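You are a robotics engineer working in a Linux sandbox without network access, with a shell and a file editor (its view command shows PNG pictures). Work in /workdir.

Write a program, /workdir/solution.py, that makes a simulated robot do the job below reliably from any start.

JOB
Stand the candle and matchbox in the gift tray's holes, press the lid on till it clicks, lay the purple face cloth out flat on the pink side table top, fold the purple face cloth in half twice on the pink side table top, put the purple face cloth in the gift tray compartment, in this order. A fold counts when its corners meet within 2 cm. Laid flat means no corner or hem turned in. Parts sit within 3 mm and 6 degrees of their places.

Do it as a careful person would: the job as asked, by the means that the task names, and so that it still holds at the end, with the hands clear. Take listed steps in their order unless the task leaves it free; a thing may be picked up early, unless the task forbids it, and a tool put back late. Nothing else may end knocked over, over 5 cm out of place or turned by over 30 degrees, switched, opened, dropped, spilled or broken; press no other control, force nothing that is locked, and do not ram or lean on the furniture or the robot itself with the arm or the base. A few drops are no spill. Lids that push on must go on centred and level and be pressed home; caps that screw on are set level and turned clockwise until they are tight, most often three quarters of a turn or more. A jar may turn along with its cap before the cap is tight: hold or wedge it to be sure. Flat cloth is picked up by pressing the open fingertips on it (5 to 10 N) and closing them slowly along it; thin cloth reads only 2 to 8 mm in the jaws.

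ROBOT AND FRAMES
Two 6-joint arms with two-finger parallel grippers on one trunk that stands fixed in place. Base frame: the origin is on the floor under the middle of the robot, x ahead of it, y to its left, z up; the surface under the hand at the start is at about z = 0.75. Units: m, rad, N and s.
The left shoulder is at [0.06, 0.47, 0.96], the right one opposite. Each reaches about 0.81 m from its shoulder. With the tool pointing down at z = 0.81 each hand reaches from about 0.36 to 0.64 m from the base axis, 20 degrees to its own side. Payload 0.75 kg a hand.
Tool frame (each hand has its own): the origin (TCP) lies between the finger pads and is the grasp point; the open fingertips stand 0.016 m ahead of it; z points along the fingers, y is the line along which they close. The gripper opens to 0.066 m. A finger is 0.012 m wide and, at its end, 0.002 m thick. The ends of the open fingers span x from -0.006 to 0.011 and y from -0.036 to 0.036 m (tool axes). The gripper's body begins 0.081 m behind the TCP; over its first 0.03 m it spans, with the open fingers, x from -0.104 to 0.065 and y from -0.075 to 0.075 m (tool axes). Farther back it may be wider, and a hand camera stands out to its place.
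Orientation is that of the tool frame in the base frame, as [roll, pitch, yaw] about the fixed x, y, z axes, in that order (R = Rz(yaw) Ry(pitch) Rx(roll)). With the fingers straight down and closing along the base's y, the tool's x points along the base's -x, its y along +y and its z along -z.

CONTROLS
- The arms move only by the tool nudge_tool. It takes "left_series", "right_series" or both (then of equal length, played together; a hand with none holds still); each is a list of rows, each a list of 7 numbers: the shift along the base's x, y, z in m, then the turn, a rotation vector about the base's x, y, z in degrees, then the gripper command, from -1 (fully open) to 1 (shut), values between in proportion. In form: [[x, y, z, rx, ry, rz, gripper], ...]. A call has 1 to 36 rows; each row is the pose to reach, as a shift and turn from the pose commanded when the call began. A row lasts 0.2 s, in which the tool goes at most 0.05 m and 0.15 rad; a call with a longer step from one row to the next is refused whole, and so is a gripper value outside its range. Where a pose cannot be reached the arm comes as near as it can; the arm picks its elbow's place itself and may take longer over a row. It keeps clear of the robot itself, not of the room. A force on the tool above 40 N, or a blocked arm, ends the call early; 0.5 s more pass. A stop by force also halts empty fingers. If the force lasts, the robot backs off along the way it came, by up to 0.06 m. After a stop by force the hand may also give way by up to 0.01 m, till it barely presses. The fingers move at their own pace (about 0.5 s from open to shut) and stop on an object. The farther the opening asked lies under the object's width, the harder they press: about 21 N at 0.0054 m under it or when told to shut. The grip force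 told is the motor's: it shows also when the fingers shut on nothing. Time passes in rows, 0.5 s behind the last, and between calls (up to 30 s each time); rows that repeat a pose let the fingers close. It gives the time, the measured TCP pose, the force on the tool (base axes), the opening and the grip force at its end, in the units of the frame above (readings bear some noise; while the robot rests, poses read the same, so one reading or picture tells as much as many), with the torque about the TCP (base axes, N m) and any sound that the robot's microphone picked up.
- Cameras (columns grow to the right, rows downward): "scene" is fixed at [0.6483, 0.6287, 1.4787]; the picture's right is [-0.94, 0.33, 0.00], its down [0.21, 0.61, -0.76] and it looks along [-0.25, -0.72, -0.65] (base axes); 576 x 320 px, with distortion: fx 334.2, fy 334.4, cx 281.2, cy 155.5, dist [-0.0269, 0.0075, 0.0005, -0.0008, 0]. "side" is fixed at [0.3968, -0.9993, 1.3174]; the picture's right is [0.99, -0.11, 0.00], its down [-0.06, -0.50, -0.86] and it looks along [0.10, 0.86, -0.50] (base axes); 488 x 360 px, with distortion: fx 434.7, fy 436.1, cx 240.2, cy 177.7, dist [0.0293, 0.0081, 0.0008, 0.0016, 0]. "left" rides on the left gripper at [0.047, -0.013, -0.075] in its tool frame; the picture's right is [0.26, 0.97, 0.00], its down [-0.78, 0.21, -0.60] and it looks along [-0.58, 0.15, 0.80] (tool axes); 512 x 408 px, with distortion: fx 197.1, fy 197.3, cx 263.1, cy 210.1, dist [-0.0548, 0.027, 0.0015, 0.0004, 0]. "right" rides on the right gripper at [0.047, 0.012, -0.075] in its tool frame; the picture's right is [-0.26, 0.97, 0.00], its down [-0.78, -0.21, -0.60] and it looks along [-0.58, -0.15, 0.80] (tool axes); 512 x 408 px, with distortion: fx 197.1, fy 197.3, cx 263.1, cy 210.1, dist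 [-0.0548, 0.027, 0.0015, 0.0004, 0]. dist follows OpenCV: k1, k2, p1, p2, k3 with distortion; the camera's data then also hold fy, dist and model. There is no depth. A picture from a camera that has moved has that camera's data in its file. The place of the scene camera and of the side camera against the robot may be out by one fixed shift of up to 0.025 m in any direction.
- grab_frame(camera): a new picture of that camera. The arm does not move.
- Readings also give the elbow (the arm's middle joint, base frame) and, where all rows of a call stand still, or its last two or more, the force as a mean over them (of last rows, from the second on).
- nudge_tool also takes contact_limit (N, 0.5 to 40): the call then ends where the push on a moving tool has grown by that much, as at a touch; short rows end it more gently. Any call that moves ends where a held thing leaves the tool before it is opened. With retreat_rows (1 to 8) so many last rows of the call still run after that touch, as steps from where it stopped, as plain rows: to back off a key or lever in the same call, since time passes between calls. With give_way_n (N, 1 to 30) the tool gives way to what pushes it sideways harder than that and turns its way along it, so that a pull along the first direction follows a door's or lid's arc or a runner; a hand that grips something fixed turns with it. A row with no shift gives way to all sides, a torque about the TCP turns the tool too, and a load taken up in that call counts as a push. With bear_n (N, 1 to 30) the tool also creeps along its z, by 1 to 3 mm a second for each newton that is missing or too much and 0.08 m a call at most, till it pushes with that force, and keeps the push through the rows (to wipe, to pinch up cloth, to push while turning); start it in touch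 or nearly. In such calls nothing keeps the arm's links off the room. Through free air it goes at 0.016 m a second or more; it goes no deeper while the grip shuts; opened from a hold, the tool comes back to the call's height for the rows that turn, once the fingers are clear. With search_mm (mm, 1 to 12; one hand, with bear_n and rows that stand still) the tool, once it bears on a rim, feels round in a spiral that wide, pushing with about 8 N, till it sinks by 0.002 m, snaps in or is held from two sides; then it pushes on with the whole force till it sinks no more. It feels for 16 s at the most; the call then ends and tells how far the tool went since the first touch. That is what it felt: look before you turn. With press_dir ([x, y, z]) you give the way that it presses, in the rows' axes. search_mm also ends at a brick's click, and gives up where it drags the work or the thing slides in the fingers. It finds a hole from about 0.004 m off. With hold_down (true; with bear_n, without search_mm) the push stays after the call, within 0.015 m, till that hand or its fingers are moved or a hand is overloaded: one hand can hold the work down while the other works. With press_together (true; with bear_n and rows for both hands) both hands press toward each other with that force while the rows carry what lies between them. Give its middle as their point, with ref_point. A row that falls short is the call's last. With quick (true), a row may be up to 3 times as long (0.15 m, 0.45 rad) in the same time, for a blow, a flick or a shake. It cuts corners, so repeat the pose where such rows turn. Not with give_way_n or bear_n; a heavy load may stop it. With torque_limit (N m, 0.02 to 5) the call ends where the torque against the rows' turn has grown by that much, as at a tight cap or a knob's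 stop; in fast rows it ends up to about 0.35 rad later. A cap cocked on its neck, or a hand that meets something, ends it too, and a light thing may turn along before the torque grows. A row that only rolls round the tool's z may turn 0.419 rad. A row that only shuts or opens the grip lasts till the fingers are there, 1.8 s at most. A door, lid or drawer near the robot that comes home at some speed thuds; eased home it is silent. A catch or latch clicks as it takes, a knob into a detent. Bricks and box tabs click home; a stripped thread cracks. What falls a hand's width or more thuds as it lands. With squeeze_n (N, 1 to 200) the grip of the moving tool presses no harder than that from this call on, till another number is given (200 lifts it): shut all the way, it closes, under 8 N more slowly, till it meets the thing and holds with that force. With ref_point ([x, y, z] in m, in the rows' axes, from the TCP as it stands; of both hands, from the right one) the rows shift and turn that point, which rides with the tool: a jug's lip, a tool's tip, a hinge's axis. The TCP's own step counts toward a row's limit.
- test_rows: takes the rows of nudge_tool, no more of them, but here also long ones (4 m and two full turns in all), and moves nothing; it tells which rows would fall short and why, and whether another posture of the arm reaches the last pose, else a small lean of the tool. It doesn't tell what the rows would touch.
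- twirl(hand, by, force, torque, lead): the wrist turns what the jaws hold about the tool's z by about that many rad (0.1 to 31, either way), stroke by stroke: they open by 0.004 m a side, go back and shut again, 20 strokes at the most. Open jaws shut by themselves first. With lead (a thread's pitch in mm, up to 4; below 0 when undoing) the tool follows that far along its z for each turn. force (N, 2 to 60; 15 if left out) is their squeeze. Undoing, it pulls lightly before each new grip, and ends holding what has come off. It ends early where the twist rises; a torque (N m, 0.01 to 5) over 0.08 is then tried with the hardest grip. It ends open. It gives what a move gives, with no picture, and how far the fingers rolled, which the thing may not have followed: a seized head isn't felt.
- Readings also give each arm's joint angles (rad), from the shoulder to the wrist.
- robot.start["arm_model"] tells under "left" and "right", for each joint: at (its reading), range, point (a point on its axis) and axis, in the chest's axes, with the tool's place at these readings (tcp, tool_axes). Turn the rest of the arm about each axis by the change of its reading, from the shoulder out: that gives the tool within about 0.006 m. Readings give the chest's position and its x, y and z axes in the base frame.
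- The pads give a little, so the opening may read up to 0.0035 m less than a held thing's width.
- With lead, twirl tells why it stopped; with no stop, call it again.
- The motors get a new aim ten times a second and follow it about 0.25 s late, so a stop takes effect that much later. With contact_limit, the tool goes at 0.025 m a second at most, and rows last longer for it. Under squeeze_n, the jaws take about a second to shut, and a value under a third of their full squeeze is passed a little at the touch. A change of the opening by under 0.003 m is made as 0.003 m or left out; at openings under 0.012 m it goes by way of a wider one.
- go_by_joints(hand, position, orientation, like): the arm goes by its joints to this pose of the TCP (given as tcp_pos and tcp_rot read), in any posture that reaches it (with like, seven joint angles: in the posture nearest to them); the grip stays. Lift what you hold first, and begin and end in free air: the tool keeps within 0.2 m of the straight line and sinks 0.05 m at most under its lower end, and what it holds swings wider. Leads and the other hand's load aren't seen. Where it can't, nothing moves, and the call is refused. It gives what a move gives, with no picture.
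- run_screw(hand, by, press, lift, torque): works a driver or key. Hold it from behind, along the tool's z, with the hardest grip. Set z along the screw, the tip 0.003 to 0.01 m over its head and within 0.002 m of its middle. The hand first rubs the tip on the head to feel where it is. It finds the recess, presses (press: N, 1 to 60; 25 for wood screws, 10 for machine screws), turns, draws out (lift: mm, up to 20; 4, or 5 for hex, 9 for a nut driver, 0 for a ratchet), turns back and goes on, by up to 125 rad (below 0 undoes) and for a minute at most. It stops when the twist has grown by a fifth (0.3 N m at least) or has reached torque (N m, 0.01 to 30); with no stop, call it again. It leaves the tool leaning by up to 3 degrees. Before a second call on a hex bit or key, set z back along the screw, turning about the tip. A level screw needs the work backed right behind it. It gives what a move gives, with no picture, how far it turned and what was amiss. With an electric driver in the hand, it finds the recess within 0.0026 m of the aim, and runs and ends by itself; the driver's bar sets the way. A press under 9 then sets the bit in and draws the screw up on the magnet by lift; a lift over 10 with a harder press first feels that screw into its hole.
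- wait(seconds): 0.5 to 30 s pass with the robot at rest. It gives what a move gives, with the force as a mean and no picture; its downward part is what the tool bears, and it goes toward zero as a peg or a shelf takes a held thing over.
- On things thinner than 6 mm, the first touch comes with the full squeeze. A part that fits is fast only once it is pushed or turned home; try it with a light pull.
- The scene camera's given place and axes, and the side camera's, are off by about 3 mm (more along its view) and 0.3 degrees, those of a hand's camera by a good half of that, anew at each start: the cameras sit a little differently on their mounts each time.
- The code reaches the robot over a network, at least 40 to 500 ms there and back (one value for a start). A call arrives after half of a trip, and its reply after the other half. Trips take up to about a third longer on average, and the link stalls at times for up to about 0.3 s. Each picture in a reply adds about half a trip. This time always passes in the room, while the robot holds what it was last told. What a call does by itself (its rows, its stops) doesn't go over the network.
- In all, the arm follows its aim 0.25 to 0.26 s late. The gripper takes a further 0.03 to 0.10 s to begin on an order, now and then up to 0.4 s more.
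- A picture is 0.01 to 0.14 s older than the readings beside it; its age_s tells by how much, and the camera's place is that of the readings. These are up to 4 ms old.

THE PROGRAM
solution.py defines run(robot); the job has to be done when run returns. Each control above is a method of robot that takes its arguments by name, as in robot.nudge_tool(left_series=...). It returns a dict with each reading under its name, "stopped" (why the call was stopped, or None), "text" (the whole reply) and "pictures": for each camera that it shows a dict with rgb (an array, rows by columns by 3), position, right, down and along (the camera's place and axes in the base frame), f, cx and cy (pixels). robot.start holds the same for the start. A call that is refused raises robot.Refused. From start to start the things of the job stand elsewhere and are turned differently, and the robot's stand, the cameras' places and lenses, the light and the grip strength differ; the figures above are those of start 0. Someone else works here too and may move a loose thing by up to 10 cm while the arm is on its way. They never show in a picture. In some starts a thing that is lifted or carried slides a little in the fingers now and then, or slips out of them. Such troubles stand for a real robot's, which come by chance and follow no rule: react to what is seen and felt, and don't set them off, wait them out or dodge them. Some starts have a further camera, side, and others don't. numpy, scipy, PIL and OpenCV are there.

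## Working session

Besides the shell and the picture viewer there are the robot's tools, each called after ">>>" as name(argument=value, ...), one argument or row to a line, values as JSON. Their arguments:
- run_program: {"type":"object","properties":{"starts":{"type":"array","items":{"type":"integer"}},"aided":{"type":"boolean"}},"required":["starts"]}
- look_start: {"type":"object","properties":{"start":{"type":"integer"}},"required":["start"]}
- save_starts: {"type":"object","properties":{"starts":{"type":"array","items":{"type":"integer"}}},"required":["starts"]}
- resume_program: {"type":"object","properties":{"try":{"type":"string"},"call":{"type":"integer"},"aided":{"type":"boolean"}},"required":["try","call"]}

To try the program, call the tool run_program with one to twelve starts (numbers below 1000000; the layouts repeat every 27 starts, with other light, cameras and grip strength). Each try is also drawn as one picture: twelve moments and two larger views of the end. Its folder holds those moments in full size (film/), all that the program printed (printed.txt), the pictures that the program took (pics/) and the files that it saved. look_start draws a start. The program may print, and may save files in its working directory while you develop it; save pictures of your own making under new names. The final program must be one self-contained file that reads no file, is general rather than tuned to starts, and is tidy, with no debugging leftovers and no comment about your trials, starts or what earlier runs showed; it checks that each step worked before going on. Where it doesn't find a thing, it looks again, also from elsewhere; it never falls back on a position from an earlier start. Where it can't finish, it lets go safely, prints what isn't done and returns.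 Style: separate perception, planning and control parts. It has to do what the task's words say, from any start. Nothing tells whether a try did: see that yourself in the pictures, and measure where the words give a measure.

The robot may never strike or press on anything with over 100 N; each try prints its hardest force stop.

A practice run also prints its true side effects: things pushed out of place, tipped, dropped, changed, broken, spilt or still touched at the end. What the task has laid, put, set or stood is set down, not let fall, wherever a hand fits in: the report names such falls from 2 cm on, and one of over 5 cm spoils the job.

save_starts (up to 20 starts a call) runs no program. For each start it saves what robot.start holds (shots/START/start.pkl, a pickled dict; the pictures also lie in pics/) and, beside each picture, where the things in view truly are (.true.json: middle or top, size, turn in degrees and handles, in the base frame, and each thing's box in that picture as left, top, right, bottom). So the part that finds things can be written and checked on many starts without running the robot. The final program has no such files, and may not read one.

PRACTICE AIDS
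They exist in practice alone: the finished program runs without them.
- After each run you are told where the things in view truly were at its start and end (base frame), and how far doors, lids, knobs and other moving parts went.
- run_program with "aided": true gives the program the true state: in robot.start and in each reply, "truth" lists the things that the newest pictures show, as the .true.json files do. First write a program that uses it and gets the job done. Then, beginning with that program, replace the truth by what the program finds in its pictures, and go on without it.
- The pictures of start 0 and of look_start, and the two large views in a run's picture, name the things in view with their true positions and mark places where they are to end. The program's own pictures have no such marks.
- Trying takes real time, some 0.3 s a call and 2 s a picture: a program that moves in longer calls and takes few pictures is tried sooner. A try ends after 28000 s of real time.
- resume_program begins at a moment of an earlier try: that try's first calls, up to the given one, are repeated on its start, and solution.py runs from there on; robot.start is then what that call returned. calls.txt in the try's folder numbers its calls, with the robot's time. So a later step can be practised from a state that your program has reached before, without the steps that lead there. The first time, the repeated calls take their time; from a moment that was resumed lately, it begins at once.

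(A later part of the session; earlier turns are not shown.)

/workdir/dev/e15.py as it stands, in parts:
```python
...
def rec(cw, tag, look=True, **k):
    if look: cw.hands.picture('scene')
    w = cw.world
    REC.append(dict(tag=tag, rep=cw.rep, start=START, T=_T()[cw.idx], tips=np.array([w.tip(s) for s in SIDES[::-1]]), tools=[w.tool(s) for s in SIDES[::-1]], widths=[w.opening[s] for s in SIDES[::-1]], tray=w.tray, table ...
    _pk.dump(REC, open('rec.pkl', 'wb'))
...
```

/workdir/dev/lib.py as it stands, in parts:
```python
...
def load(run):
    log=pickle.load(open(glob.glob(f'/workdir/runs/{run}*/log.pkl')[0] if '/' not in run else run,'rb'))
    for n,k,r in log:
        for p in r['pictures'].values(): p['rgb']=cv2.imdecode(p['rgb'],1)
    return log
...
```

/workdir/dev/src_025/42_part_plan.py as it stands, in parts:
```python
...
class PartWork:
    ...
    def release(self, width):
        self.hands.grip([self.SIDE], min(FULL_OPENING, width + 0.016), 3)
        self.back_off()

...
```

```bash
cd /workdir; cat dev/src/24_cloth.py; cat dev/e15.py; cat dev/wlib.py; cat dev/build.py
```

```text
def cloth_points(view, world):
    """Points all over the cloth, as far as a view shows it, at the height of a heap."""
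    for blob in blobs(shrunk(view.purple & view.table & ~view.hidden, 1), 250):
        points = view.ground(np.argwhere(blob)[:, ::-1], 0.01)
        cells = np.unique(np.round(points[~world.is_cluttered(points), :2] / 0.008), axis=0)
        if len(cells) > 60:
            return at_height(0.008 * cells, 0.025)
    return np.zeros((0, 3))


@dataclass
class Corner:
    """A corner of the cloth's outline, with the straight runs that leave it."""

    point: np.ndarray
    runs: np.ndarray
    doubt: float

    @property
    def inward(self):
        return unit(unit(self.runs).sum(axis=0))


def layer_heights(layers):
    """The heights between which the edges of a stack of cloth lie."""
    return np.unique([CLOTH_THICKNESS, 0.006 * layers - 0.002])


class Outline:
    """The cloth as seen from above, put together from views."""

    CELL, REACH = 0.001, 0.33

    def __init__(self, views, near, heights=(CLOTH_THICKNESS,)):
        self.origin = np.asarray(near)[:2] - self.REACH
        span = np.arange(0, 2 * self.REACH, self.CELL)
        grid = self.origin + np.stack(np.meshgrid(span, span), axis=-1)
        cover, self.light = np.full((2,) + grid.shape[:2], 2.0)
        for view, height in product(views, heights):
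            uv = view.project(at_height(grid, height))
            seen = sample(view.hidden | shrunk(view.dark & ~view.purple & view.table, 2), uv, outside=1) == 0
            cover = np.where(seen, np.minimum(cover, sample(view.purple, uv)), cover)
            self.light = np.where(seen, sample(view.colour[2], uv), self.light)
        found = blobs(grown(shrunk((cover > 0.5) & (cover < 2), 1), 1), 400)
        self.area, self.corners, self.whole = 0.0, [], False
        self.points, self.cut = np.zeros((0, 2)), np.zeros(0, bool)
        if not found:
            return
        contour = max(cv2.findContours(np.uint8(found[0]), cv2.RETR_EXTERNAL, cv2.CHAIN_APPROX_NONE)[0], key=len)
        self.area = cv2.contourArea(contour) * self.CELL ** 2
        ring = np.r_[contour[:, 0], contour[:1, 0]].astype(float)
        way = np.r_[0, np.cumsum(np.linalg.norm(np.diff(ring, axis=0), axis=1))]
        ring = np.transpose([np.interp(np.arange(0, way[-1]), way, values) for values in ring.T])
        self.cut = sample(grown(cover == 2, 4), ring, outside=1) > 0
        self.whole = self.cut.mean() < 0.02
        self.points = self.origin + self.CELL * gaussian_filter1d(ring, 1.0, axis=0, mode="wrap")
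        self.middle = self.origin + self.CELL * np.argwhere(found[0]).mean(axis=0)[::-1]
        self.corners = sorted(self._find_corners(), key=lambda corner: corner.doubt)

    def corner_near(self, point, within):
        near = [corner for corner in self.corners if np.linalg.norm(corner.point - point) < within]
        return min(near, key=lambda corner: np.linalg.norm(corner.point - point), default=None)

    def edge_points(self, spacing=30):
        """Evenly spaced points of the outline, as blunt corners."""
        for index in range(0, len(self.points), spacing):
            along = self.points[(index + 15) % len(self.points)] - self.points[index - 15]
            inward = -left_of(along)
            if not self.cut[index] and np.linalg.norm(along) > 0.025:
                yield Corner(self.points[index], 0.01 * (inward + np.outer([1, -1], unit(along))), None)

    def edge_shift(self, ends, way):
        """How far along a way the outline's edge now lies from the line between two points."""
        along = (self.points - ends[0]) @ (ends[1] - ends[0]) / np.sum((ends[1] - ends[0]) ** 2)
        across = (self.points - ends[0] - np.outer(along, ends[1] - ends[0])) @ way
        close = (np.abs(along - 0.5) < 0.42) & (np.abs(across) < 0.03) & ~self.cut
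        return np.median(across[close]) if close.sum() > 20 else 0.0

    def box(self):
        """Corners of the rectangle that the outline's straight parts lie on, counter-clockwise."""
        corners = cv2.boxPoints(cv2.minAreaRect(np.float32(self.points))).astype(float)
        corners = corners[np.argsort(np.arctan2(*(corners - corners.mean(axis=0)).T[::-1]))]
        for _ in range(2):
            lines = []
            for a, b in zip(corners, np.roll(corners, -1, axis=0)):
                along, across = (self.points - a) @ (b - a) / np.sum((b - a) ** 2), (self.points - a) @ left_of(b - a)
                close = (np.abs(along - 0.5) < 0.42) & (across < 0.03)
                slope, offset = np.polyfit(along[close], across[close], 1) if close.sum() > 20 else (0, 0)
                lines.append((a + offset * left_of(b - a), b - a + slope * left_of(b - a)))
            corners = np.array([crossing(*lines[k - 1], *lines[k]) for k in range(4)])
        return corners

    def misfit(self, corners):
        """The greatest distance between the outline and a polygon, either way."""
        polygon = np.concatenate([np.linspace(a, b, 100) for a, b in zip(corners, np.roll(corners, -1, axis=0))])
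        distances = np.linalg.norm(polygon[:, None] - self.points[::2], axis=2)
        return max(distances.min(axis=0).max(), distances.min(axis=1).max())

    def _find_corners(self):
        ahead, behind = (unit(np.roll(self.points, step, axis=0) - self.points) for step in (-16, 16))
        convex = ahead[:, 0] * behind[:, 1] < ahead[:, 1] * behind[:, 0]
        sharpness = np.where(convex, np.sum(ahead * behind, axis=1), -1)
        peaks = (sharpness > -0.65) & (sharpness == maximum_filter1d(sharpness, 25, mode="wrap"))
        for index in np.flatnonzero(peaks):
            points, cut = np.roll(self.points, -index, axis=0), np.roll(self.cut, -index)
            if not cut[np.arange(-15, 15)].any():
                yield self._corner(points, cut)

    def _corner(self, points, cut):
        """The corner at the first point of an outline, and how much it differs from a cloth's own."""
        lines, bends = [], []
        for side in (points, points[::-1]):
            middle = side[6:34].mean(axis=0)
            _, spread, axes = np.linalg.svd(side[6:34] - middle)
            lines.append((middle, axes[0] * np.sign(axes[0] @ (middle - points[0]))))
            bends.append(spread[1] / np.sqrt(28))
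        (first, along), (second, other) = lines
        point = crossing(first, along, second, other)
        blunt = np.linalg.norm(points - point, axis=1).min()
        point = point if blunt < 0.006 else points[0]
        runs = []
        for side, (middle, direction) in zip((points, points[::-1]), lines):
            offsets = side[6:300] - point
            astray = np.abs(offsets @ left_of(direction)) > 0.003 + 0.12 * (offsets @ direction)
            runs.append(direction * max(0.01, offsets[np.argmax(np.r_[astray[1:], True])] @ direction))
        inside = point + np.mgrid[0.006:0.04:0.002, 0.006:0.04:0.002].reshape(2, -1).T @ [along, other]
        shading = np.std(sample(self.light, (inside - self.origin) / self.CELL))
        skew = abs(np.arcsin(along @ other))
        doubt = skew / 0.2 + blunt / 0.003 + sum(bends) / 0.001 + shading / 0.08
        return Corner(point, np.array(runs), doubt)
REC = []
def rec(cw, tag, look=True, **k):
    if look: cw.hands.picture('scene')
    w = cw.world
    REC.append(dict(tag=tag, rep=cw.rep, start=START, T=_T()[cw.idx], tips=np.array([w.tip(s) for s in SIDES[::-1]]), tools=[w.tool(s) for s in SIDES[::-1]], widths=[w.opening[s] for s in SIDES[::-1]], tray=w.tray, table=w.table, n=cw.hands.robot.n, **k))
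    _pk.dump(REC, open('rec.pkl', 'wb'))
CW = []
def _staged(): return CW and getattr(CW[0], 'stage', '') in ('first', 'second', 'pack')
spy(ClothWork, 'pick_up', lambda s, r, pinches, *a: _staged() and rec(s, s.stage + ' lifted', spots=[p.spot for p in pinches], seen=[p.corner and p.corner.point for p in pinches], inward=[p.inward for p in pinches]))
spy(Hands, 'slide_jaws', before=lambda s, still, gap, force: _staged() and gap > 0 and rec(CW[0], CW[0].stage + ' low'))
spy(ClothWork, 'arc', lambda s, r, pinches, ends, way, steps: len(steps) == 2 and rec(s, s.stage + ' aim', False, ends=np.array(ends), way=way))
def run(robot):
    hands = Hands(robot, World(robot.start)); get_bearings(hands); w = hands.world; hands.look_at('right', lookouts(w)[1], 0.37)
    cw = ClothWork(hands); CW.append(cw); rng = np.random.default_rng(START); U = lambda a, b: rng.uniform(a, b) / 1e3
    for cw.rep in range(7):
        if robot.n > 700: break
        cw.stage = ''; corners = cw.flatten()
        a = U(-15, -3); cw.AIM1 = np.array([[U(-2, 14), a + U(-4, 4)], [U(-2, 14), a + U(-4, 4)]]); cw.AIM2 = np.array([U(6, 20), U(-8, 6)])
        cw.SHARE2, cw.RELEASE, cw.PACK_STEP, cw.PACK_SHARE = rng.choice([0.5, 0.6]), rng.choice([0.046, 0.058]), rng.choice([0.014, 0.022]), rng.choice([0.5, 0.7])
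        rec(cw, 'flat', False, box=corners, aim1=cw.AIM1, aim2=cw.AIM2, share2=cw.SHARE2, release=cw.RELEASE, step=cw.PACK_STEP, share=cw.PACK_SHARE, open=truth('cloth')['lies_open'])
        cw.first_fold(corners); box = cw.folded_corners(2); rec(cw, 'first', False, box=box)
        if box is None: continue
        cw.RELEASE = 0.058; cw.second_fold(box); box = cw.folded_corners(4); rec(cw, 'second', False, box=box)
        if box is None: continue
        cw.slide('left', box, cw.place(cw.measure(w.in_tray(COMPARTMENT)[:2])[0], 0.118)); box = cw.folded_corners(4); rec(cw, 'slide', False, box=box)
        if box is None: continue
        cw.pack(box); box = cw.folded_corners(4); rec(cw, 'pack', False, box=box)
def spy(cls, name, after=None, before=None):
    f = getattr(cls, name)
    def g(self, *a, **k):
        if before: before(self, *a, **k)
        r = f(self, *a, **k)
        if after: after(self, r, *a, **k)
        return r
    setattr(cls, name, g)
def mm(v, d=0): return str(np.round(np.asarray(v) * 1e3, d).tolist()).replace('.0,', ',').replace('.0]', ']').replace(' ', '').replace('-0,', '0,').replace('-0]', '0]')
def aided(): return truth('gift tray') is not None
def tr_rel(word):
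    t, y = truth(word), truth('gift tray')
    if t is None: return np.zeros(3), dict(tilt=0, yaw=0)
    return carry(invert(on_table(*y['centre'][:2], np.radians(y['yaw'] + 90))), np.array(t['centre'])), t
def _T(): return np.array(truth('cloth')['own_corners']) if aided() else np.zeros((4, 3))
def spread4():
    T = _T(); return round(float(np.linalg.norm(T[:, None, :2] - T[:, :2], axis=2).max() * 1e3))
def rel(cw):
    T = _T()[cw.idx]; T = np.c_[cw.measure(T[:, :2]) - cw.measure(T[1, :2]), T[:, 2] - 0.75]
    return ' '.join(mm(T[k]) for k in (0, 3, 2))
DATA = []
def keep(tag, views, cw):
    DATA.append((tag, [dict(rgb=cv2.imencode('.png', v.rgb)[1], pose=v.pose, focal=v.focal, centre=v.centre, dist=v.distortion, hidden=np.packbits(v.hidden)) for v in views], np.array(cw.near),
                 dict(truth('cloth') or {}, idx=getattr(cw, 'idx', None), n=cw.hands.robot.n, tray=cw.world.tray, table=cw.world.table, true_tray=truth('gift tray'))))
    _pk.dump(DATA, open('data.pkl', 'wb'))
spy(Outline, '__init__', lambda s, r, views, *a: setattr(s, 'views', list(views)))
spy(Sighting, 'track', lambda s, r, pose, *a: note('TRACK', s.solid.name, 'tray %.2f' % getattr(s.view, 'tray_match', -1), None if r is None else (mm(twist_between(pose, r), 1), 'est-true', mm(carry(invert(s.world.tray), r[:3, 3]) - tr_rel(s.solid.name)[0], 1))))
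spy(Sighting, 'in_jaws', lambda s, r, pose, tool: note('JAWS' if np.abs(twist_between(pose, r) * [1, 1, 1, .04, .04, .04]).max() < 0.003 else 'R SLIP', s.solid.name, mm(twist_between(invert(tool) @ pose, invert(tool) @ r)[[0, 2, 4]], 1), 'est-true', mm(carry(invert(s.world.tray), r[:3, 3]) - tr_rel(s.solid.name)[0], 1)))
spy(PartWork, 'plan_grasp', lambda s, r, solid, pose: note('GRASP', solid.name, 'lean %.2f yaw %.0f gap %.3f room %.3f' % (np.arccos(-r[0][2, 2]), np.degrees(yaw_of(r[0])), r[1], room_over(hand_points(*r), s.obstacles(solid)))))
spy(PartWork, 'pick_up', lambda s, r, solid: r or note('R nopick', solid.name, s.hands.robot.n))
spy(PartWork, 'is_home', lambda s, r, solid: r or note('R nothome', solid.name, s.hands.robot.n))
spy(PartWork, 'set_aside', lambda s, r, solid: note('R aside', solid.name, s.hands.robot.n))
spy(PartWork, 'is_seated', lambda s, r, solid: note('R', solid.name, '' if r else 'NOT', s.hands.robot.n, mm(tr_rel(solid.name)[0] - np.r_[FITS[solid].place, 0]), round(tr_rel(solid.name)[1]['tilt'])))
spy(PartWork, 'press_lid', lambda s, r: note('R click', s.hands.robot.n))
spy(World, 'refind_tray', lambda s, r, view, o: note('R refind %.2f' % view.tray_match))
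spy(Hands, 'settle', lambda s, r, goals, *a: note('SETTLED', *[mm(twist_between(s.world.tool(h), g), 1) for h, g in goals.items()]))
def _survey(s, o, layers=1):
    keep('survey%d' % layers, o.views, s); c = truth('cloth') or {}
    note('SURVEY', layers, len(o.views), c.get('lies_open'), c.get('top_z'), mm(s.measure(_T()[:, :2]).ravel()), mm(np.linalg.norm(o.box() - np.roll(o.box(), 1, 0), axis=1)) + ' %.1f' % (o.misfit(o.box()) * 1e3) if o.whole else '')
spy(ClothWork, 'survey', _survey)
def _flat(s, corners):
    T0 = _T(); s.idx = [np.argmin(np.linalg.norm(T0[:, :2] - c, axis=1)) for c in corners]
    note('R FLAT', s.hands.robot.n, (truth('cloth') or {}).get('lies_open'), mm(s.measure(corners)[[0, 2]].ravel()))
spy(ClothWork, 'flatten', _flat)
def _folded(s, r, layers):
    T = _T()[s.idx]; e = s.measure(T[[0, 3], :2]) - s.measure(T[[1, 2], :2])
    note('R', s.stage, '' if r is not None else 'NO', *([mm(e[0]), mm(e[1])] if layers == 2 else [rel(s), spread4()] if s.stage != 'slide' else [spread4()]))
spy(ClothWork, 'folded_corners', _folded)
for _n in ('first_fold', 'second_fold', 'slide', 'pack'):
    spy(ClothWork, _n, before=lambda s, *a, n=_n: setattr(s, 'stage', n.replace('_fold', '')))
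spy(ClothWork, 'pick_up', lambda s, r, pinches, *a: note('R w' if getattr(s, 'stage', '') == 'pack' else 'PINCH', r, mm([s.world.opening[p.side] for p in pinches], 1)))
spy(ClothWork, 'stretch', lambda s, r: note('STRETCH', mm(r)))
spy(ClothWork, 'recover', before=lambda s: note('LOST'))
spy(ClothWork, 'stow', lambda s, r: note('R at', mm(np.array((truth('cloth') or dict(centre=[0, 0]))['centre'][:2]) - s.world.in_tray(COMPARTMENT)[:2]), s.hands.robot.n))
"""build.py [experiment files...] [--final]: writes solution.py"""
import sys,glob
args=[a for a in sys.argv[1:] if not a.startswith('--')]
parts=[open(f).read().rstrip('\n')+'\n' for f in sorted(glob.glob('/workdir/dev/src/*.py'))]
text='\n\n'.join(parts)
if '--final' not in sys.argv:
    text+=''.join('\n\n'+open(a).read() for a in args)+open('/workdir/dev/harness.py').read()
compile(text,'solution.py','exec')
open('/workdir/solution.py','w').write(text); print(len(text.split('\n')),'lines')
```

```bash
cd /workdir; cat > dev/t40.py <<'EOF'
import glob,pickle,numpy as np,sys
np.set_printoptions(linewidth=200,precision=1,suppress=True)
def loadreps(pat):
    reps=[]
    for d in sorted(glob.glob('/workdir/runs/'+pat)):
        try: R=pickle.load(open(d+'/rec.pkl','rb'))
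        except Exception as e: print(d,e); continue
        by={}
        for r in R: by.setdefault(r['rep'],{})[r['tag']]=r
        reps+= [by[k] for k in sorted(by)]
    return reps
def tf(r,P):
    Rm=r['table'][:2,:2]; return (np.asarray(P)[...,:2])@Rm
def axes(rep):
    T=rep['flat']['T'][:,:2]; w=T[1]+T[2]-T[0]-T[3]; w/=np.linalg.norm(w); return np.array([w,[-w[1],w[0]]])
def abt(rep,tag):
    T=rep[tag]['T'][:,:2]@axes(rep).T*1e3
    return T[0]-T[1],T[3]-T[2],T[2]-T[1]
def spread(rep,tag):
    T=rep[tag]['T'][:,:2]; return np.linalg.norm(T[:,None]-T,axis=2).max()*1e3
def spread3(rep,tag):
    T=rep[tag]['T']; return np.linalg.norm(T[:,None]-T,axis=2).max()*1e3
if __name__=='__main__':
  reps=loadreps(sys.argv[1])
  print(len(reps))
  for r in reps:
    f=r['flat']; s='%d.%d n%3d '%(f['start'],f['rep'],f['n'])
    if 'first' in r:
        A,B,_=abt(r,'first'); s+='aim %s rel %d | e0 %s e3 %s %s'%(np.round(f['aim1'].ravel()*1e3).astype(int),f['release']*1e3,np.round(A).astype(int),np.round(B).astype(int),'' if r['first']['box'] is not None else 'NO')
    for tag in ('second','pack'):
        if tag in r:
            A,B,T=abt(r,tag); s+=' |%s %s %d %s'%(tag[0],np.round(np.r_[A,B,T]).astype(int),spread(r,tag),'' if r[tag]['box'] is not None else 'NO')
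    print(s.replace('[ ','[').replace('[ ','['))
EOF
python3 dev/t40.py '026*'
```

```text
46
54.0 n 48 aim [6 -16   7 -16] rel 46 | e0 [-11  -8] e3 [3 -19]  |s [-6 -10   8  -4   0  -5] 14  |p [-9 -12   5  -5  -1  -8] 14 
54.1 n234 aim [6 -2  0 -6] rel 58 | e0 [-12  -3] e3 [-16 -16]  |s [-12  -4 -15  -2  -3 -10] 21  |p [-10 -12 -19   1   2 -15] 21 
54.2 n389 aim [9 -11  11 -16] rel 58 | e0 [-3 -11] e3 [0 -19]  |s [-3 -10   3  -1  -1  -4] 10  |p [-8 -13   3  -1  -5 -11] 15 
54.3 n529 aim [2 -7 -2 -4] rel 46 | e0 [-11  -8] e3 [-3 -9]  |s [-8  -8  -4 -11  -9  -8] 23  |p [-3  -8  -6 -13  -1  -7] 21 
54.4 n1095 aim [7 -10   2 -15] rel 46 | e0 [6 -7] e3 [22 -15]  |s [5  -7  22  -3 -16  -7] 22  |p [8  -2  19  10  -8 -13] 21 
55.0 n 49 aim [12 -7  2 -5] rel 58 | e0 [0 -2] e3 [-3 -7]  |s [5  -3  -2 -13   6  -8] 21  |p [44 -165   -7  -13   52 -177] 195 NO
55.1 n269 aim [3  -8  -1 -10] rel 58 | e0 [-4 -10] e3 [-1 -8]  |s [0  -9  17 -14  -8  13] 23  |p [0 -11  13 -13  -5  12] 23 
55.2 n521 aim [4 -4  6 -7] rel 58 | e0 [-12  -3] e3 [-6 -9]  |s [-6  -3  -9 -29  -1  18] 30  |p [-7 -12  -6 -17  -7  -4] 24 
55.3 n785 aim [3 -11   3 -13] rel 46 | e0 [4 -5] e3 [3 -13]  |s [4 -5  9 -8 -1  3] 12  |p [-2 -14   4 -13  -4  -7] 19 
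56.0 n 50 aim [-2 -2 10 -6] rel 46 | e0 [-4  4] e3 [10 -10]  |s [-2   2   9 -11  -7   7] 14  |p [-2  -2   3 -15  -3  13] 15 
56.1 n194 aim [-2 -11  12 -15] rel 46 | e0 [-9 -10] e3 [11 -14]  |s [-7 -10  11  -1  -2 -10] 16  |p [-7 -19   5  -1   2 -20] 21 
56.2 n417 aim [9 -13   7 -12] rel 58 | e0 [5 2] e3 [2 -15]  |s [5  2  9 -4  0  7] 9  |p [5  -3   0 -14   5  13] 15 
56.3 n548 aim [11 -3 12 -7] rel 46 | e0 [-3  0] e3 [-1 -7]  |s [1   0   2 -11   7   8] 11  |p [-2  -2  -3 -14   9   8] 14 
56.4 n910 aim [3 -6  8 -5] rel 58 | e0 [-3 -4] e3 [-3 -12]  |s [-1  -4   3 -11  -4  -1] 12  |p [4  -7  -2 -11   3  -3] 14 
57.0 n 71 aim [5 -4  3 -8] rel 58 | e0 [-9  5] e3 [-4 -17]  |s [-9 -1  7 -7 -7 11] 12  |p [-12  -6  -3  -8   3  12] 23 
57.1 n214 aim [1 -11  13  -7] rel 46 | e0 [-10 -12] e3 [3 -9]  |s [-8  -9   5 -11  -7  -2] 13  |p [36 -54   2 -11  38 -49] 72 
57.2 n347 aim [6 -10  11  -5] rel 58 | e0 [-10  -7] e3 [3 -9]  |s [-8  -7   6 -14  -6   3] 14  |p [-5  -9   2 -14  -2   4] 14 
58.0 n 70 aim [12 -13   1  -9] rel 46 | e0 [-3 -9] e3 [7 -9]  |s [-2  -9  15  -5 -18  -5] 18  |p [-2 -15  12  -4 -15 -12] 19 
58.1 n247 aim [7 -6 13 -5] rel 58 | e0 [13 -1] e3 [16 -12]  |s [14  -1  18 -15   5   2] 26  |p [33 -18  12 -16  30 -20] 55 
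58.2 n404 aim [1 -9 -2 -8] rel 58 | e0 [-14  -5] e3 [-10 -11]  |s [-8  -5  -6 -11  -5   7] 12  |p [-9  -6  -8 -13  -3  10] 17 
58.3 n582 aim [-1 -10   4 -12] rel 58 | e0 [-14  -8] e3 [-9 -19]  |s [-8  -7   0 -10  -4  -1] 11  |p [-8 -12  -5 -11   1  -5] 16 
58.4 n938 aim [-1 -6  8 -8] rel 58 | e0 [-9  1] e3 [-1 -5]  |s [1  -1  10  -5 -11  -3] 12  |p [1  -6   6 -13  -5   4] 14 
59.0 n 49 aim [11 -11   4 -10] rel 58 | e0 [-3 -9] e3 [-3 -11]  |s [0  -9   6 -21 -21   3] 24  |p [-4 -16   2 -15 -12  -7] 24 
59.1 n357 aim [5 -2  0 -4] rel 46 | e0 [-12  -6] e3 [-4 -7]  |s [-8  -6  -3 -14  -9   0] 18  |p [-8  -7  -6 -20  -7   9] 20 
59.2 n524 aim [4 -13   0  -8] rel 46 | e0 [-12  -4] e3 [-5 -10]  |s [-7  -4  -3 -14   3   1] 14  |p [-6  -8  -5 -15   4   0] 16 
59.3 n668 aim [13 -4 11 -3] rel 58 | e0 [-7 -2] e3 [1 -10]  |s [-3  -2   3 -12  -8   7] 12  |p [1  -9  -3 -13  -1  -1] 14 
60.0 n 69 aim [-2 -15  14  -8] rel 58 | e0 [-4 -11] e3 [5 -11]  |s [-4 -11   6 -10   4  -6] 18  |p [-5 -15   0 -12  10 -10] 24 
60.1 n258 aim [9 -15   7  -9] rel 58 | e0 [8 -4] e3 [4 -12]  |s [10 -3  5 -7  6  2] 12  |p [14 -10   0 -10   8  -6] 17 
60.2 n396 aim [0 -11   6 -14] rel 58 | e0 [-12  -5] e3 [-3 -15]  |s [-7  -5  11 -12  -6  13] 18  |p [-5  -2   6 -14   0  18] 21 
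60.3 n535 aim [6 -3 -1 -7] rel 46 | e0 [-9  3] e3 [-3 -5]  |s [-5   2  -5 -12  -9  -9] 24  |p [-1  -4 -11 -11   1 -13] 26 
60.4 n709 aim [6 -18   6 -10] rel 46 | e0 [-11 -12] e3 [1 -13]  |s [-5 -11   3 -11   3  -3] 15  |p [-4 -14  -4 -14  13  -5] 21 
62.0 n 93 aim [10 -5  3 -6] rel 58 | e0 [-1 17] e3 [-18 -10]  |s [8  12 -14  -8   6  -7] 31  |p [3   3 -17 -13   5 -10] 30 
62.1 n250 aim [11 -16   1 -14] rel 58 | e0 [-9  4] e3 [-13 -19] NO
62.2 n341 aim [8 -2  3 -4] rel 58 | e0 [-19  12] e3 [-12 -17] NO
62.3 n407 aim [1 -8 11 -7] rel 46 | e0 [-21   1] e3 [-6 -17]  |s [-12   0  10  -1 -12  -8] 14  |p [-14  -7   4  -6 -10 -14] 20 
62.4 n632 aim [8 -10   1  -3] rel 58 | e0 [-12   9] e3 [-15 -21] NO
62.5 n722 aim [5 -16  13 -15] rel 46 | e0 [-7 -4] e3 [-9 -28]  |s [-4  -3   6 -10  -6  -1] 11  |p [16 -155    1   -6   16 -163] 169 NO
65.0 n 47 aim [6 -15   2 -11] rel 46 | e0 [-9 -2] e3 [-8 -17]  |s [-9 -4 -1  1 -7 -5] 9  |p [-10 -12  -4  -4  -3   1] 15 
65.1 n193 aim [3 -19  13 -15] rel 58 | e0 [-19  -9] e3 [5 -18]  |s [-17  -9   1   2   3  -2] 22  |p [-21 -16  -1   0  -3  -5] 26 
65.2 n340 aim [4 -4 14 -7] rel 46 | e0 [-14   1] e3 [12 -15]  |s [-13  -1  13   2 -12  -4] 14  |p [-13 -10  11  -3  -7   0] 18 
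65.3 n625 aim [1 -12   0 -11] rel 58 | e0 [-12   3] e3 [-17 -18] NO
65.4 n852 aim [-2 -11   6 -14] rel 58 | e0 [-14  -5] e3 [-8 -23] NO
66.0 n 91 aim [9 -7  8 -4] rel 46 | e0 [1 -3] e3 [8 -7]  |s [4  -4   8 -12 -16  -4] 19  |p [10 -14   1 -16  -6 -10] 26 
66.1 n228 aim [11 -4  0 -2] rel 46 | e0 [-2 -6] e3 [10 -12]  |s [-3  -5   8  -8 -11   2] 11  |p [2 -19   4 -11   1  -8] 19 
66.2 n374 aim [2 -11   8  -9] rel 58 | e0 [6 -6] e3 [2 -13]  |s [3  -4   5 -10  -3   6] 11  |p [-3 -12   2 -12  -8  -3] 16 
66.3 n533 aim [2 -6 10 -2] rel 58 | e0 [-6 -2] e3 [0 -6]  |s [-2  -3  -2  -8  -1 -22] 30  |p [-3  -2  -4  -8  -8 -19] 30 
```

```bash
cd /workdir; cat > dev/t41.py <<'EOF'
exec(open('dev/t40.py').read().split("if __name__")[0])
reps=[r for r in loadreps(sys.argv[1]) if 'first low' in r and 'first' in r]
rows=[]
for r in reps:
    ax=axes(r); f=lambda P: np.asarray(P)[...,:2]@ax.T*1e3
    row=[]
    for h,(n,fa) in enumerate(((0,1),(3,2))):
        T0,Tl,Tw,T1=[f(r[k]['T']) for k in ('flat','first lifted','first low','first')]
        spot=f(r['first lifted']['spots'][h]); seen=f(r['first lifted']['seen'][h]); end=f(r['first aim']['ends'][h]); inw=f(r['first lifted']['inward'][h])/1e3
        tipl=f(r['first lifted']['tips'][h]); tipw=f(r['first low']['tips'][h])
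        off=spot-seen; off2=off*[-1,1]+r['flat']['aim1'][h]*1e3
        farseen=end-off2
        row.append(np.r_[seen-T0[n], off, np.degrees(np.arctan2(inw[1],inw[0])), farseen-Tw[fa], tipw-end, Tw[n]-tipw+off*[-1,1], T1[n]-Tw[n], T1[fa]-Tw[fa], Tw[fa]-T0[fa], T1[n]-T1[fa]-r['flat']['aim1'][h]*1e3, r['first lifted']['widths'][h]*1e3,r['flat']['release']*1e3])
    rows.append(row)
rows=np.array(rows)
print('seen-true(2) off(2) ang farseen-true(2) tip-end(2) corner-tip+off(2) release(2) farrel(2) farshift(2) err(2) w rel')
for h in (0,1):
    for r,row in zip(reps,rows[:,h]): print('%d.%d'%(r['flat']['start'],r['flat']['rep']),' '.join('%4.0f'%v for v in row))
    print('mean',' '.join('%4.1f'%v for v in rows[:,h].mean(0)))
    print('std ',' '.join('%4.1f'%v for v in rows[:,h].std(0)))
EOF
python3 dev/t41.py '026*'
```

```text
seen-true(2) off(2) ang farseen-true(2) tip-end(2) corner-tip+off(2) release(2) farrel(2) farshift(2) err(2) w rel
54.0   -5    3   37    9    2   -5    3    2    2  -33    1   24    4    5    2   -3    1  -17    8    6   46
54.1   -7    2   38   10    4  -13   -2    1    3  -40   -3   43    5    8    4    3   -1  -18   -1    4   58
54.2   -5    1   40   12   -1  -11   -3    3    2  -36    1   37    3    5    2    1    5  -12   -0    6   58
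54.3   -5    3   38   12    1   -8   -3   -0    1  -34    3   34   -2    6    0    1    4  -14   -1    6   46
54.4   -6    2   37   13    0  -10    2    1    2  -33   -3   31   -0  -11   -3   -1   -1   -0    3    5   46
55.0    1   -1   36   14    3   -1    0    0    2  -38    4   36    3    9    4   -5    1  -12    5    4   58
55.1    1    6   39   14    1   -1    3    3    1  -41   -5   43    6   11    7    1    3   -7   -2    4   58
55.2    0    3   39   11    2   -4   -2    2    3  -40   -1   34    3    8    2    3    5  -16    1    4   58
55.3    0    2   39   12   -0   -6    2    4    2  -44    1   58    2   11    1   19    3    1    6    4   46
56.0   -4   -3   33   18   19   -3   -4    2    3  -30   19   34  -12    5    0  -13    4   -2    6    6   46
56.1   -7   -4   39   12    1   -6    0    2    1  -37    3   41   -0    7    3   -7   -1   -7    1    6   46
56.2   -4   -3   39   13    1   -0    6    2    0  -44    9   45    1    8    1    2    3   -5   15    4   58
56.3   -4   -0   37   11    0   -8   -1    1    3  -35    0   34    3    6    1    3    3  -14    3    5   46
56.4   -5   -2   39   10    0    1    3   -2   -1  -39   -8   37   12    4    4   -8    0   -6    2    4   58
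57.0   -1   -2   38   11    0   -4   -3    1    2  -37    7   37    8   11    5    8    2  -14    9    4   58
57.1   -2   -3   41   13   -1   -1   -7    2    3  -40    7   34   -0    6    4    1    3  -11   -1    4   46
57.2   -3   -3   38   15    2   -5   -5    1    2  -37    9   33    2    7    4    6    3  -15    3    4   58
58.0   -2    3   39   12    3   -7    3    2    1  -40    0   35    5    6    5    8    5  -15    4    4   46
58.1   -0    2   36    8   -2   -8   -0    2   -0  -44   -1   66    6   10   -1    7    7    6    5    4   58
58.2    1    2   38   13    3   -6    3    4    1  -40   -1   33    6    7    5    3    1  -15    5    4   58
58.3   -1    4   36   11    5    1    5   -0   -2  -36   -0   32    5    9    5   -9   -2  -12    2    5   58
58.4   -0    2   41   14    3    2    1    6    1  -42    3   38    3   11    1   -4    7   -8    7    6   58
59.0   -3   -0   39   13    2    2    2   -4   -4  -40    5   33    3    5    3  -11   -3  -14    2    4   58
59.1   -2   -1   41   12   -2   -7   -2    2    2  -41    2   34   -4    5    1    7    5  -17   -4    4   46
59.2   -3   -3   34   19   20    1    0   -2    1  -35   18   23   -5    4    4   -8   -2  -15    9    4   46
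59.3   -3    1   38   12   -1  -20   -3    1    4  -48   -2   52    2    6   -0   19   -2  -20    1    5   58
60.0   -1    0   43    9   -5   -6   -2    5    3  -47    0   61    7   15    5   11    4   -2    4    7   58
60.1   -1   -1   37   13    1   -5    2    3    2  -47    8   57    0    9    2   14    3   -1   11    6   58
60.2   -1    1   39   11    3   -3   -1    5    4  -41    5   43    4   16    5    6    6  -11    7    5   58
60.3   -2   -2   38   18    3    1   -4    0    0  -41   10   27    1    3    1   -0    1  -15    6    4   46
60.4   -2   -1   39   12   -0   -1   -2   -1    1  -40    6   32    4    7    3    2    1  -17    6    5   46
62.0   -2    4   33   24   30    6   11    2    1  -33   17   19  -12    5   -5  -12   -5  -11   22    5   58
62.1   -4    1   34   25   31   -1    3    3    3  -35   20   27    1   14    7    3    1  -20   20    4   58
62.2   -3    1   24   27   48  -11   -3    3    2  -25   26   24    8   18   18    7    5  -27   14    5   58
62.3   -2    2   37   21   17   -3    6    1    1  -39   10   22   -4    3    5    1   -2  -22   10    4   46
62.4   -2    1   37   22   20    0    7    2   -0  -39   14   26    1    8    3    5    2  -19   19    3   58
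62.5   -3    6   34   24   29    7    3    3    2  -38   16   29   -6   13    3    0    0  -12   11    3   46
65.0    3    2   28   32   45   -3   -4    2    4  -33   30   30  -18   10   -2    6    8  -15   14    4   46
65.1    3    1   31   21   30  -10   -3    2    2  -31   25   25   -3    8   10   17    9  -22   10    3   58
65.2    1    3   30   20   29   -7   -6    5    4  -33   21   19  -17    2   -3    7   10  -18    4    6   46
65.3    3    4   36   19   18    6    3    1    2  -43   13   28   -1    5    3   -4   -3  -13   15    5   58
65.4    2    3   26   28   45   -0   -5    3    4  -30   27   23  -18    7    1   -1    6  -12    6    4   58
66.0   -1    0   40   13    0    1    0    3    3  -44   -1   42    5   10    2    2   -1   -8    4    6   46
66.1    0    1   39   12    0   -5   -1    4    1  -41    4   39   -8    9   -1    4    4  -13   -2    4   46
66.2   -0   -0   39   13    1   -2    1    2    1  -40    3   51    4    7    3   17    6    4    6    6   58
66.3   -3    7   37   18    9    7   11   -9    2  -37    6   31  -13   -0    1  -12   -4   -8    5    4   58
mean -1.8  0.9 36.7 15.4  9.1 -3.4  0.3  1.7  1.7 -38.3  7.1 35.6 -0.1  7.3  2.8  2.0  2.2 -11.8  6.1  4.6 53.0
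std   2.4  2.5  3.8  5.7 14.0  5.5  4.0  2.5  1.6  4.7  9.1 10.7  6.9  4.5  3.6  7.8  3.5  7.0  5.9  0.9  5.9
54.0   -4    4   36   -9    3    0    3    2   -3  -32   -4   29   -0    4   -0  -11    3   -4   -3    4   46
54.1   -4    2   38  -11    2    1    0    4   -2  -34   -6   17   -4    4   -1  -14    4  -16  -10    2   58
54.2   -5    3   36   -9   -3   -8    1    4   -2  -33   -4   30   -2    5   -3   -8    4  -11   -3    3   58
54.3   -4    4   35  -13   -1   -4    3    6   -2  -31   -8   37    1   11   -1   -9    3   -2   -5    5   46
54.4   -6    3   35  -10    4   -4    8    5   -0  -31   -9   43    1   -7   -0   -2   -0   20    0    6   46
55.0   -1   -2   37   -9    2    6   -3    3    0  -38   -1   33    3    8    0   -8    5   -4   -2    4   58
55.1   -4   -4   37   -7    4   12   -1    3    1  -36    3   28    5    7    6  -17    4    0    2    4   58
55.2   -3   -1   35   -8    1   -3    2    2   -0  -35   -1   30    3    6    5   -7    3  -12   -2    4   58
55.3   -3   -2   36  -10    1   11    3    1    0  -37   -4   27    1    3    0  -13    1   -0    0    4   46
56.0   -5    3   36  -11   -0    5    6    4   -2  -34   -6   35    2    9    3   -5   -2    1   -4    5   46
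56.1   -7    2   37   -6    5   -0    7    4   -3  -33    0   34    1    6    3  -10   -1   -1    2    5   46
56.2   -6    3   35  -10   -1   -0    2    3   -0  -32   -8   30    3    5   -1  -13    6   -4   -3    4   58
56.3   -6    1   35  -10    3  -14    5    6   -3  -31   -4   31    4    6    2    1    5  -13   -0    4   46
56.4   -6    2   35   -9   -3   -3    5    2   -2  -31   -9   28    3    8    3   -8    2  -11   -7    3   58
57.0   -0    1   37  -11   -2    1   -2    4   -1  -38   -4   32   -3    6   -1   -5    4   -7   -9    6   58
57.1   -2   -0   35  -10   -4   -5   -0    3   -0  -35  -14   31   13    4    0   -8    2  -10   -2    4   46
57.2   -2   -0   35  -10    1   -0   -2    1   -1  -35    0   32    0    6    1   -4    3   -8   -4    4   58
58.0   -4    4   34  -10    1   14    6    1    1  -33   -7   31    1    7    1  -16    3    5   -0    5   46
58.1   -3    6   36   -9    4    1    6    3   -3  -35  -17   38   13    4    6  -12    5    3   -7    2   58
58.2   -3    5   37  -11   -0    1    8    4   -2  -37   -8   31    0    7    1   -3    2   -8   -3    4   58
58.3   -3    6   34  -11    3   -4    6    3   -4  -33   -6   27   -3    5    0   -9    2  -12   -7    5   58
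58.4   -3    5   34  -10   -4   -3   10    3   -3  -35   -8   30    6    4    0   -9    3   -9    3    4   58
59.0   -2    3   39   -9    3    4    3    3   -2  -38   -2   31    1    7    0   -7    2   -7   -1    4   58
59.1   -2    2   37  -12   -2   -3    4    8   -2  -37   -6   36   -1    8   -1   -0   -3   -4   -3    4   46
59.2   -3    1   35   -8    2    3    2    2   -0  -34   -1   31   -4    8   -0   -5    2   -5   -3    6   46
59.3   -3    3   36  -12    0    1    0    2   -3  -37   -6   29    3    5    1   -8    7   -9   -7    4   58
60.0    1    2   36  -10    1    0    4    3   -2  -37   -6   35    6    9    5  -11    2   -8   -3    3   58
60.1    1    1   36  -11    1    6    1    3   -1  -39   -3   33    1    6    1   -7    1   -3   -3    6   58
60.2    1    2   37   -8    3    1    0    5   -0  -39   -1   30    2    4    2  -10    4   -9   -1    5   58
60.3    0    2   35  -10    1    3    2    3    0  -36   -0   34    1    7    2   -4   -0   -3    2    4   46
60.4   -0    1   36   -9   -2    1    3    3   -0  -38   -5   33   -1    5   -1   -8    3   -5   -3    2   46
62.0   -7    1   36  -16  -15   -4   10    1   -0  -36  -16   26    3    8    1   11  -10  -21   -4    5   58
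62.1   -6    3   33  -21  -28   -8   13    3   -0  -29  -32   24   15    5   -0    2   -3  -15   -5    3   58
62.2   -5    3   32  -23  -30   -4    7    3   -2  -30  -30   31    1   15  -11   -8    2  -15  -13    5   58
62.3   -4    4   31  -23  -31   -2    9    2   -0  -31  -30   27    6   14   -5   -0   -1  -17  -10    5   46
62.4   -5    4   27  -28  -44   -4    8    2   -2  -26  -37   30   -9   17  -21    5   -3  -16  -18    4   58
62.5   -6    3   34  -21  -26   -2    8    2   -0  -34  -27   20    0    7   -6    5   -2  -21  -13    6   46
65.0    3    1   33  -17  -18    8    2    1   -2  -37  -16   24   13    5    2   -8   -1   -9   -6    3   46
65.1    3    0   32  -16  -24    4    7    2   -2  -34  -22   30    6   10   -8  -12    4   -8   -3    3   58
65.2    2    2   28  -21  -29    6    4    2   -2  -32  -23   32   15    9    1  -10    3   -2   -8    5   46
65.3    0    0   32  -21  -27    0    5    3   -0  -36  -20   27   -8   12  -16    6   -4  -18   -7    4   58
65.4    2    1   28  -21  -31    3    2    1   -1  -33  -23   28   -5   15  -17   -2   -0  -15   -9    5   58
66.0    0    3   37   -9    1    8    4    1   -2  -37  -10   32    5    5    0   -3   -1    0   -3    4   46
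66.1   -0    4   36  -11   -0   -2    4    2   -0  -36  -16   60    6   14    3   -0    2   10  -10    5   46
66.2   -1    4   35  -12   -1    1    5    3    1  -36  -10   29    0    4    0  -13    1   -7   -4    5   58
66.3    3    3   33   -8    4   -9    3   -3   -1  -30   -7   23    2   -9    2    2    0  -10   -4    4   58
mean -2.4  2.1 34.8 -12.5 -6.0  0.4  3.9  2.8 -1.2 -34.3 -10.3 30.8  2.3  6.7 -0.8 -6.0  1.3 -7.0 -4.3  4.3 53.0
std   2.9  2.1  2.4  5.1 12.8  5.4  3.4  1.7  1.2  2.9  9.6  6.2  5.1  4.6  5.6  6.1  3.0  7.8  4.3  0.9  5.9
```

```bash
cd /workdir; cat > dev/t42.py <<'EOF'
import pickle
D=pickle.load(open('runs/026_start56/data.pkl','rb'))
for d in D[:16]:
    t={k:v for k,v in d[3].items() if k not in('tray','table','true_tray','idx')}
    if d[0].startswith('survey'): print(d[0],t)
EOF
python3 dev/t42.py | cut -c1-900; ls runs/026_start56 runs/025_start2; cat dev/e14.py; cat dev/harness.py
```

```text
survey1 {'name': 'purple face cloth', 'centre': [0.511, -0.474, 0.771], 'corners': [[0.603, -0.555, 0.768], [0.572, -0.386, 0.754], [0.452, -0.39, 0.772], [0.551, -0.613, 0.753]], 'top_z': 0.809, 'own_corners': [[0.517, -0.407, 0.753], [0.452, -0.481, 0.753], [0.551, -0.613, 0.753], [0.572, -0.386, 0.754]], 'lies_open': 0.33, 'n': 8}
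survey1 {'name': 'purple face cloth', 'centre': [0.385, 0.133, 0.762], 'corners': [[0.459, 0.192, 0.76], [0.293, 0.197, 0.765], [0.27, 0.095, 0.765], [0.544, 0.035, 0.762]], 'top_z': 0.79, 'own_corners': [[0.332, 0.135, 0.754], [0.457, 0.137, 0.752], [0.544, 0.035, 0.762], [0.373, 0.23, 0.757]], 'lies_open': 0.4, 'n': 24}
survey1 {'name': 'purple face cloth', 'centre': [0.414, 0.155, 0.753], 'corners': [[0.553, 0.286, 0.763], [0.281, 0.299, 0.753], [0.271, 0.021, 0.754], [0.547, 0.016, 0.76]], 'top_z': 0.763, 'own_corners': [[0.281, 0.299, 0.753], [0.271, 0.021, 0.754], [0.547, 0.016, 0.76], [0.553, 0.286, 0.763]], 'lies_open': 1.0, 'n': 50}
survey2 {'name': 'purple face cloth', 'centre': [0.485, 0.155, 0.756], 'corners': [[0.567, 0.277, 0.769], [0.436, 0.298, 0.754], [0.405, 0.021, 0.757], [0.539, 0.02, 0.758]], 'top_z': 0.772, 'own_corners': [[0.567, 0.277, 0.769], [0.535, 0.024, 0.768], [0.539, 0.02, 0.758], [0.557, 0.287, 0.757]], 'lies_open': 0.5, 'n': 70}
survey4 {'name': 'purple face cloth', 'centre': [0.48, 0.083, 0.762], 'corners': [[0.551, 0.147, 0.765], [0.414, 0.154, 0.759], [0.404, 0.02, 0.755], [0.542, 0.009, 0.769]], 'top_z': 0.782, 'own_corners': [[0.542, 0.009, 0.769], [0.538, 0.015, 0.759], [0.54, 0.013, 0.753], [0.533, 0.02, 0.776]], 'lies_open': 0.26, 'n': 92}
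survey4 {'name': 'purple face cloth', 'centre': [0.417, 0.082, 0.762], 'corners': [[0.485, 0.013, 0.769], [0.483, 0.152, 0.764], [0.345, 0.147, 0.759], [0.347, 0.013, 0.755]], 'top_z': 0.783, 'own_corners': [[0.485, 0.013, 0.769], [0.482, 0.019, 0.759], [0.483, 0.017, 0.754], [0.476, 0.024, 0.776]], 'lies_open': 0.27, 'n': 103}
survey4 {'name': 'purple face cloth', 'centre': [0.412, -0.131, 0.767], 'corners': [[0.481, -0.066, 0.764], [0.345, -0.061, 0.762], [0.34, -0.195, 0.758], [0.474, -0.203, 0.772]], 'top_z': 0.785, 'own_corners': [[0.474, -0.203, 0.772], [0.472, -0.203, 0.763], [0.474, -0.201, 0.758], [0.471, -0.188, 0.778]], 'lies_open': 0.26, 'n': 116}
survey1 {'name': 'purple face cloth', 'centre': [0.412, -0.131, 0.767], 'corners': [[0.481, -0.066, 0.764], [0.345, -0.061, 0.762], [0.34, -0.195, 0.758], [0.474, -0.203, 0.772]], 'top_z': 0.785, 'own_corners': [[0.474, -0.203, 0.772], [0.472, -0.203, 0.763], [0.474, -0.201, 0.758], [0.471, -0.188, 0.778]], 'lies_open': 0.26, 'n': 120}
survey1 {'name': 'purple face cloth', 'centre': [0.472, 0.073, 0.762], 'corners': [[0.559, 0.13, 0.763], [0.482, 0.208, 0.753], [0.374, 0.074, 0.754], [0.444, -0.033, 0.756]], 'top_z': 0.787, 'own_corners': [[0.374, 0.074, 0.754], [0.38, 0.128, 0.759], [0.482, 0.208, 0.753], [0.406, 0.092, 0.753]], 'lies_open': 0.38, 'n': 133}
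survey1 {'name': 'purple face cloth', 'centre': [0.396, 0.116, 0.761], 'corners': [[0.552, 0.03, 0.758], [0.42, 0.234, 0.771], [0.261, 0.16, 0.76], [0.495, 0.004, 0.763]], 'top_z': 0.787, 'own_corners': [[0.428, 0.224, 0.753], [0.552, 0.03, 0.758], [0.462, 0.203, 0.754], [0.34, 0.142, 0.753]], 'lies_open': 0.48, 'n': 148}
survey1 {'name': 'purple face cloth', 'centre': [0.417, 0.142, 0.753], 'corners': [[0.55, 0.004, 0.756], [0.551, 0.247, 0.758], [0.283, 0.284, 0.753], [0.277, 0.007, 0.753]], 'top_z': 0.771, 'own_corners': [[0.541, 0.241, 0.753], [0.55, 0.004, 0.756], [0.277, 0.007, 0.753], [0.283, 0.284, 0.753]], 'lies_open': 1.0, 'n': 170}
runs/025_start2:
calls.txt
data.pkl
film
film.png
log.pkl
pics
printed.txt
solution.py
trace.txt

runs/026_start56:
calls.txt
data.pkl
film
film.png
log.pkl
pics
printed.txt
rec.pkl
solution.py
trace.txt
def _closeups(s, r, layers):
    if r is None or s.stage == 'slide': return
    for side, k in ((('right', 1), ('left', 2)) if layers == 2 else (('right', 1),) if s.stage == 'pack' else (('right', 1), ('left', 1))):
        o = SIDES[side == 'left']; s.hands.gap[side] = FULL_OPENING
        s.hands.travel({side: s.hands.viewpoint(side, at_height(r[k], 0.01), 0.17), o: s.hands.rest(o)})
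        keep('close ' + s.stage + ' ' + side, [s.hands.look(side)], s)
spy(ClothWork, 'folded_corners', _closeups)


# ============================ development harness (never in the final file) ============================
import os as _os, pickle as _pk, sys as _sys, time as _tm, traceback as _tb
_TRUTH = {}
_LOGF = None
def note(*a):
    print(*a, file=_LOGF, flush=True)
def truth(word):
    return next((t for n, t in _TRUTH.items() if word in n and 'compartment' not in n), None)
def true_pose(word):
    t = truth(word)
    return frame(turn(UP * np.radians(t['yaw'])), t['centre'])
class _Spy:
    def __init__(s, robot):
        s._r, s.log, s.Refused, s.start, s.n = robot, [], robot.Refused, robot.start, 0
        s._keep('start', {}, robot.start)
    def _keep(s, name, kw, r):
        for t in r.get('truth', []) or []: _TRUTH[t['name']] = t
        r = dict(r)
        r['pictures'] = {c: dict(p, rgb=cv2.imencode('.png', np.ascontiguousarray(p['rgb']))[1]) for c, p in r.get('pictures', {}).items()}
        s.log.append((name, kw, r))
    def __getattr__(s, name):
        f = getattr(s._r, name)
        def call(**kw):
            r = f(**kw); s.n += 1
            s._keep(name, kw, r)
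            if name == 'nudge_tool':
                o = {k: v for k, v in kw.items() if 'series' not in k}
                d = ' | '.join(f"{h[0]} n{len(kw[h+'_series'])} {np.round(np.array(kw[h+'_series'][-1][:3])*1e3,1)} g{kw[h+'_series'][-1][6]:.2f} -> {r[h+'_tcp_pos']} F{r[h+'_wrist_force']} w{r[h+'_width']} {r[h+'_finger_force']}" for h in SIDES if h + '_series' in kw)
                extra = [l for l in r['text'].split('\n') if not l.startswith(('left_', 'right_', 'chest', 't:')) and 'joints allow' not in l]
                note(f"  #{s.n} t{r['t']}", d, o or '', 'STOP ' + r['stopped'] if r['stopped'] else '', ' '.join(extra)[:400])
            else: note(f"  #{s.n} {name}", kw)
            return r
        return call
START = int(_os.getcwd().split('start')[-1].split('_')[0]) if 'start' in _os.getcwd() else -1
_main = run
def run(robot):
    global _LOGF
    _LOGF = open('trace.txt', 'w'); np.set_printoptions(precision=4, suppress=True, linewidth=200)
    spy = _Spy(robot); t0 = _tm.time()
    try:
        _main(spy)
    except Exception:
        note(_tb.format_exc()); print(_tb.format_exc().strip().split(chr(10))[-1])
    finally:
        _pk.dump(spy.log, open('log.pkl', 'wb')); print('calls', spy.n, 'real', round(_tm.time() - t0))
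```

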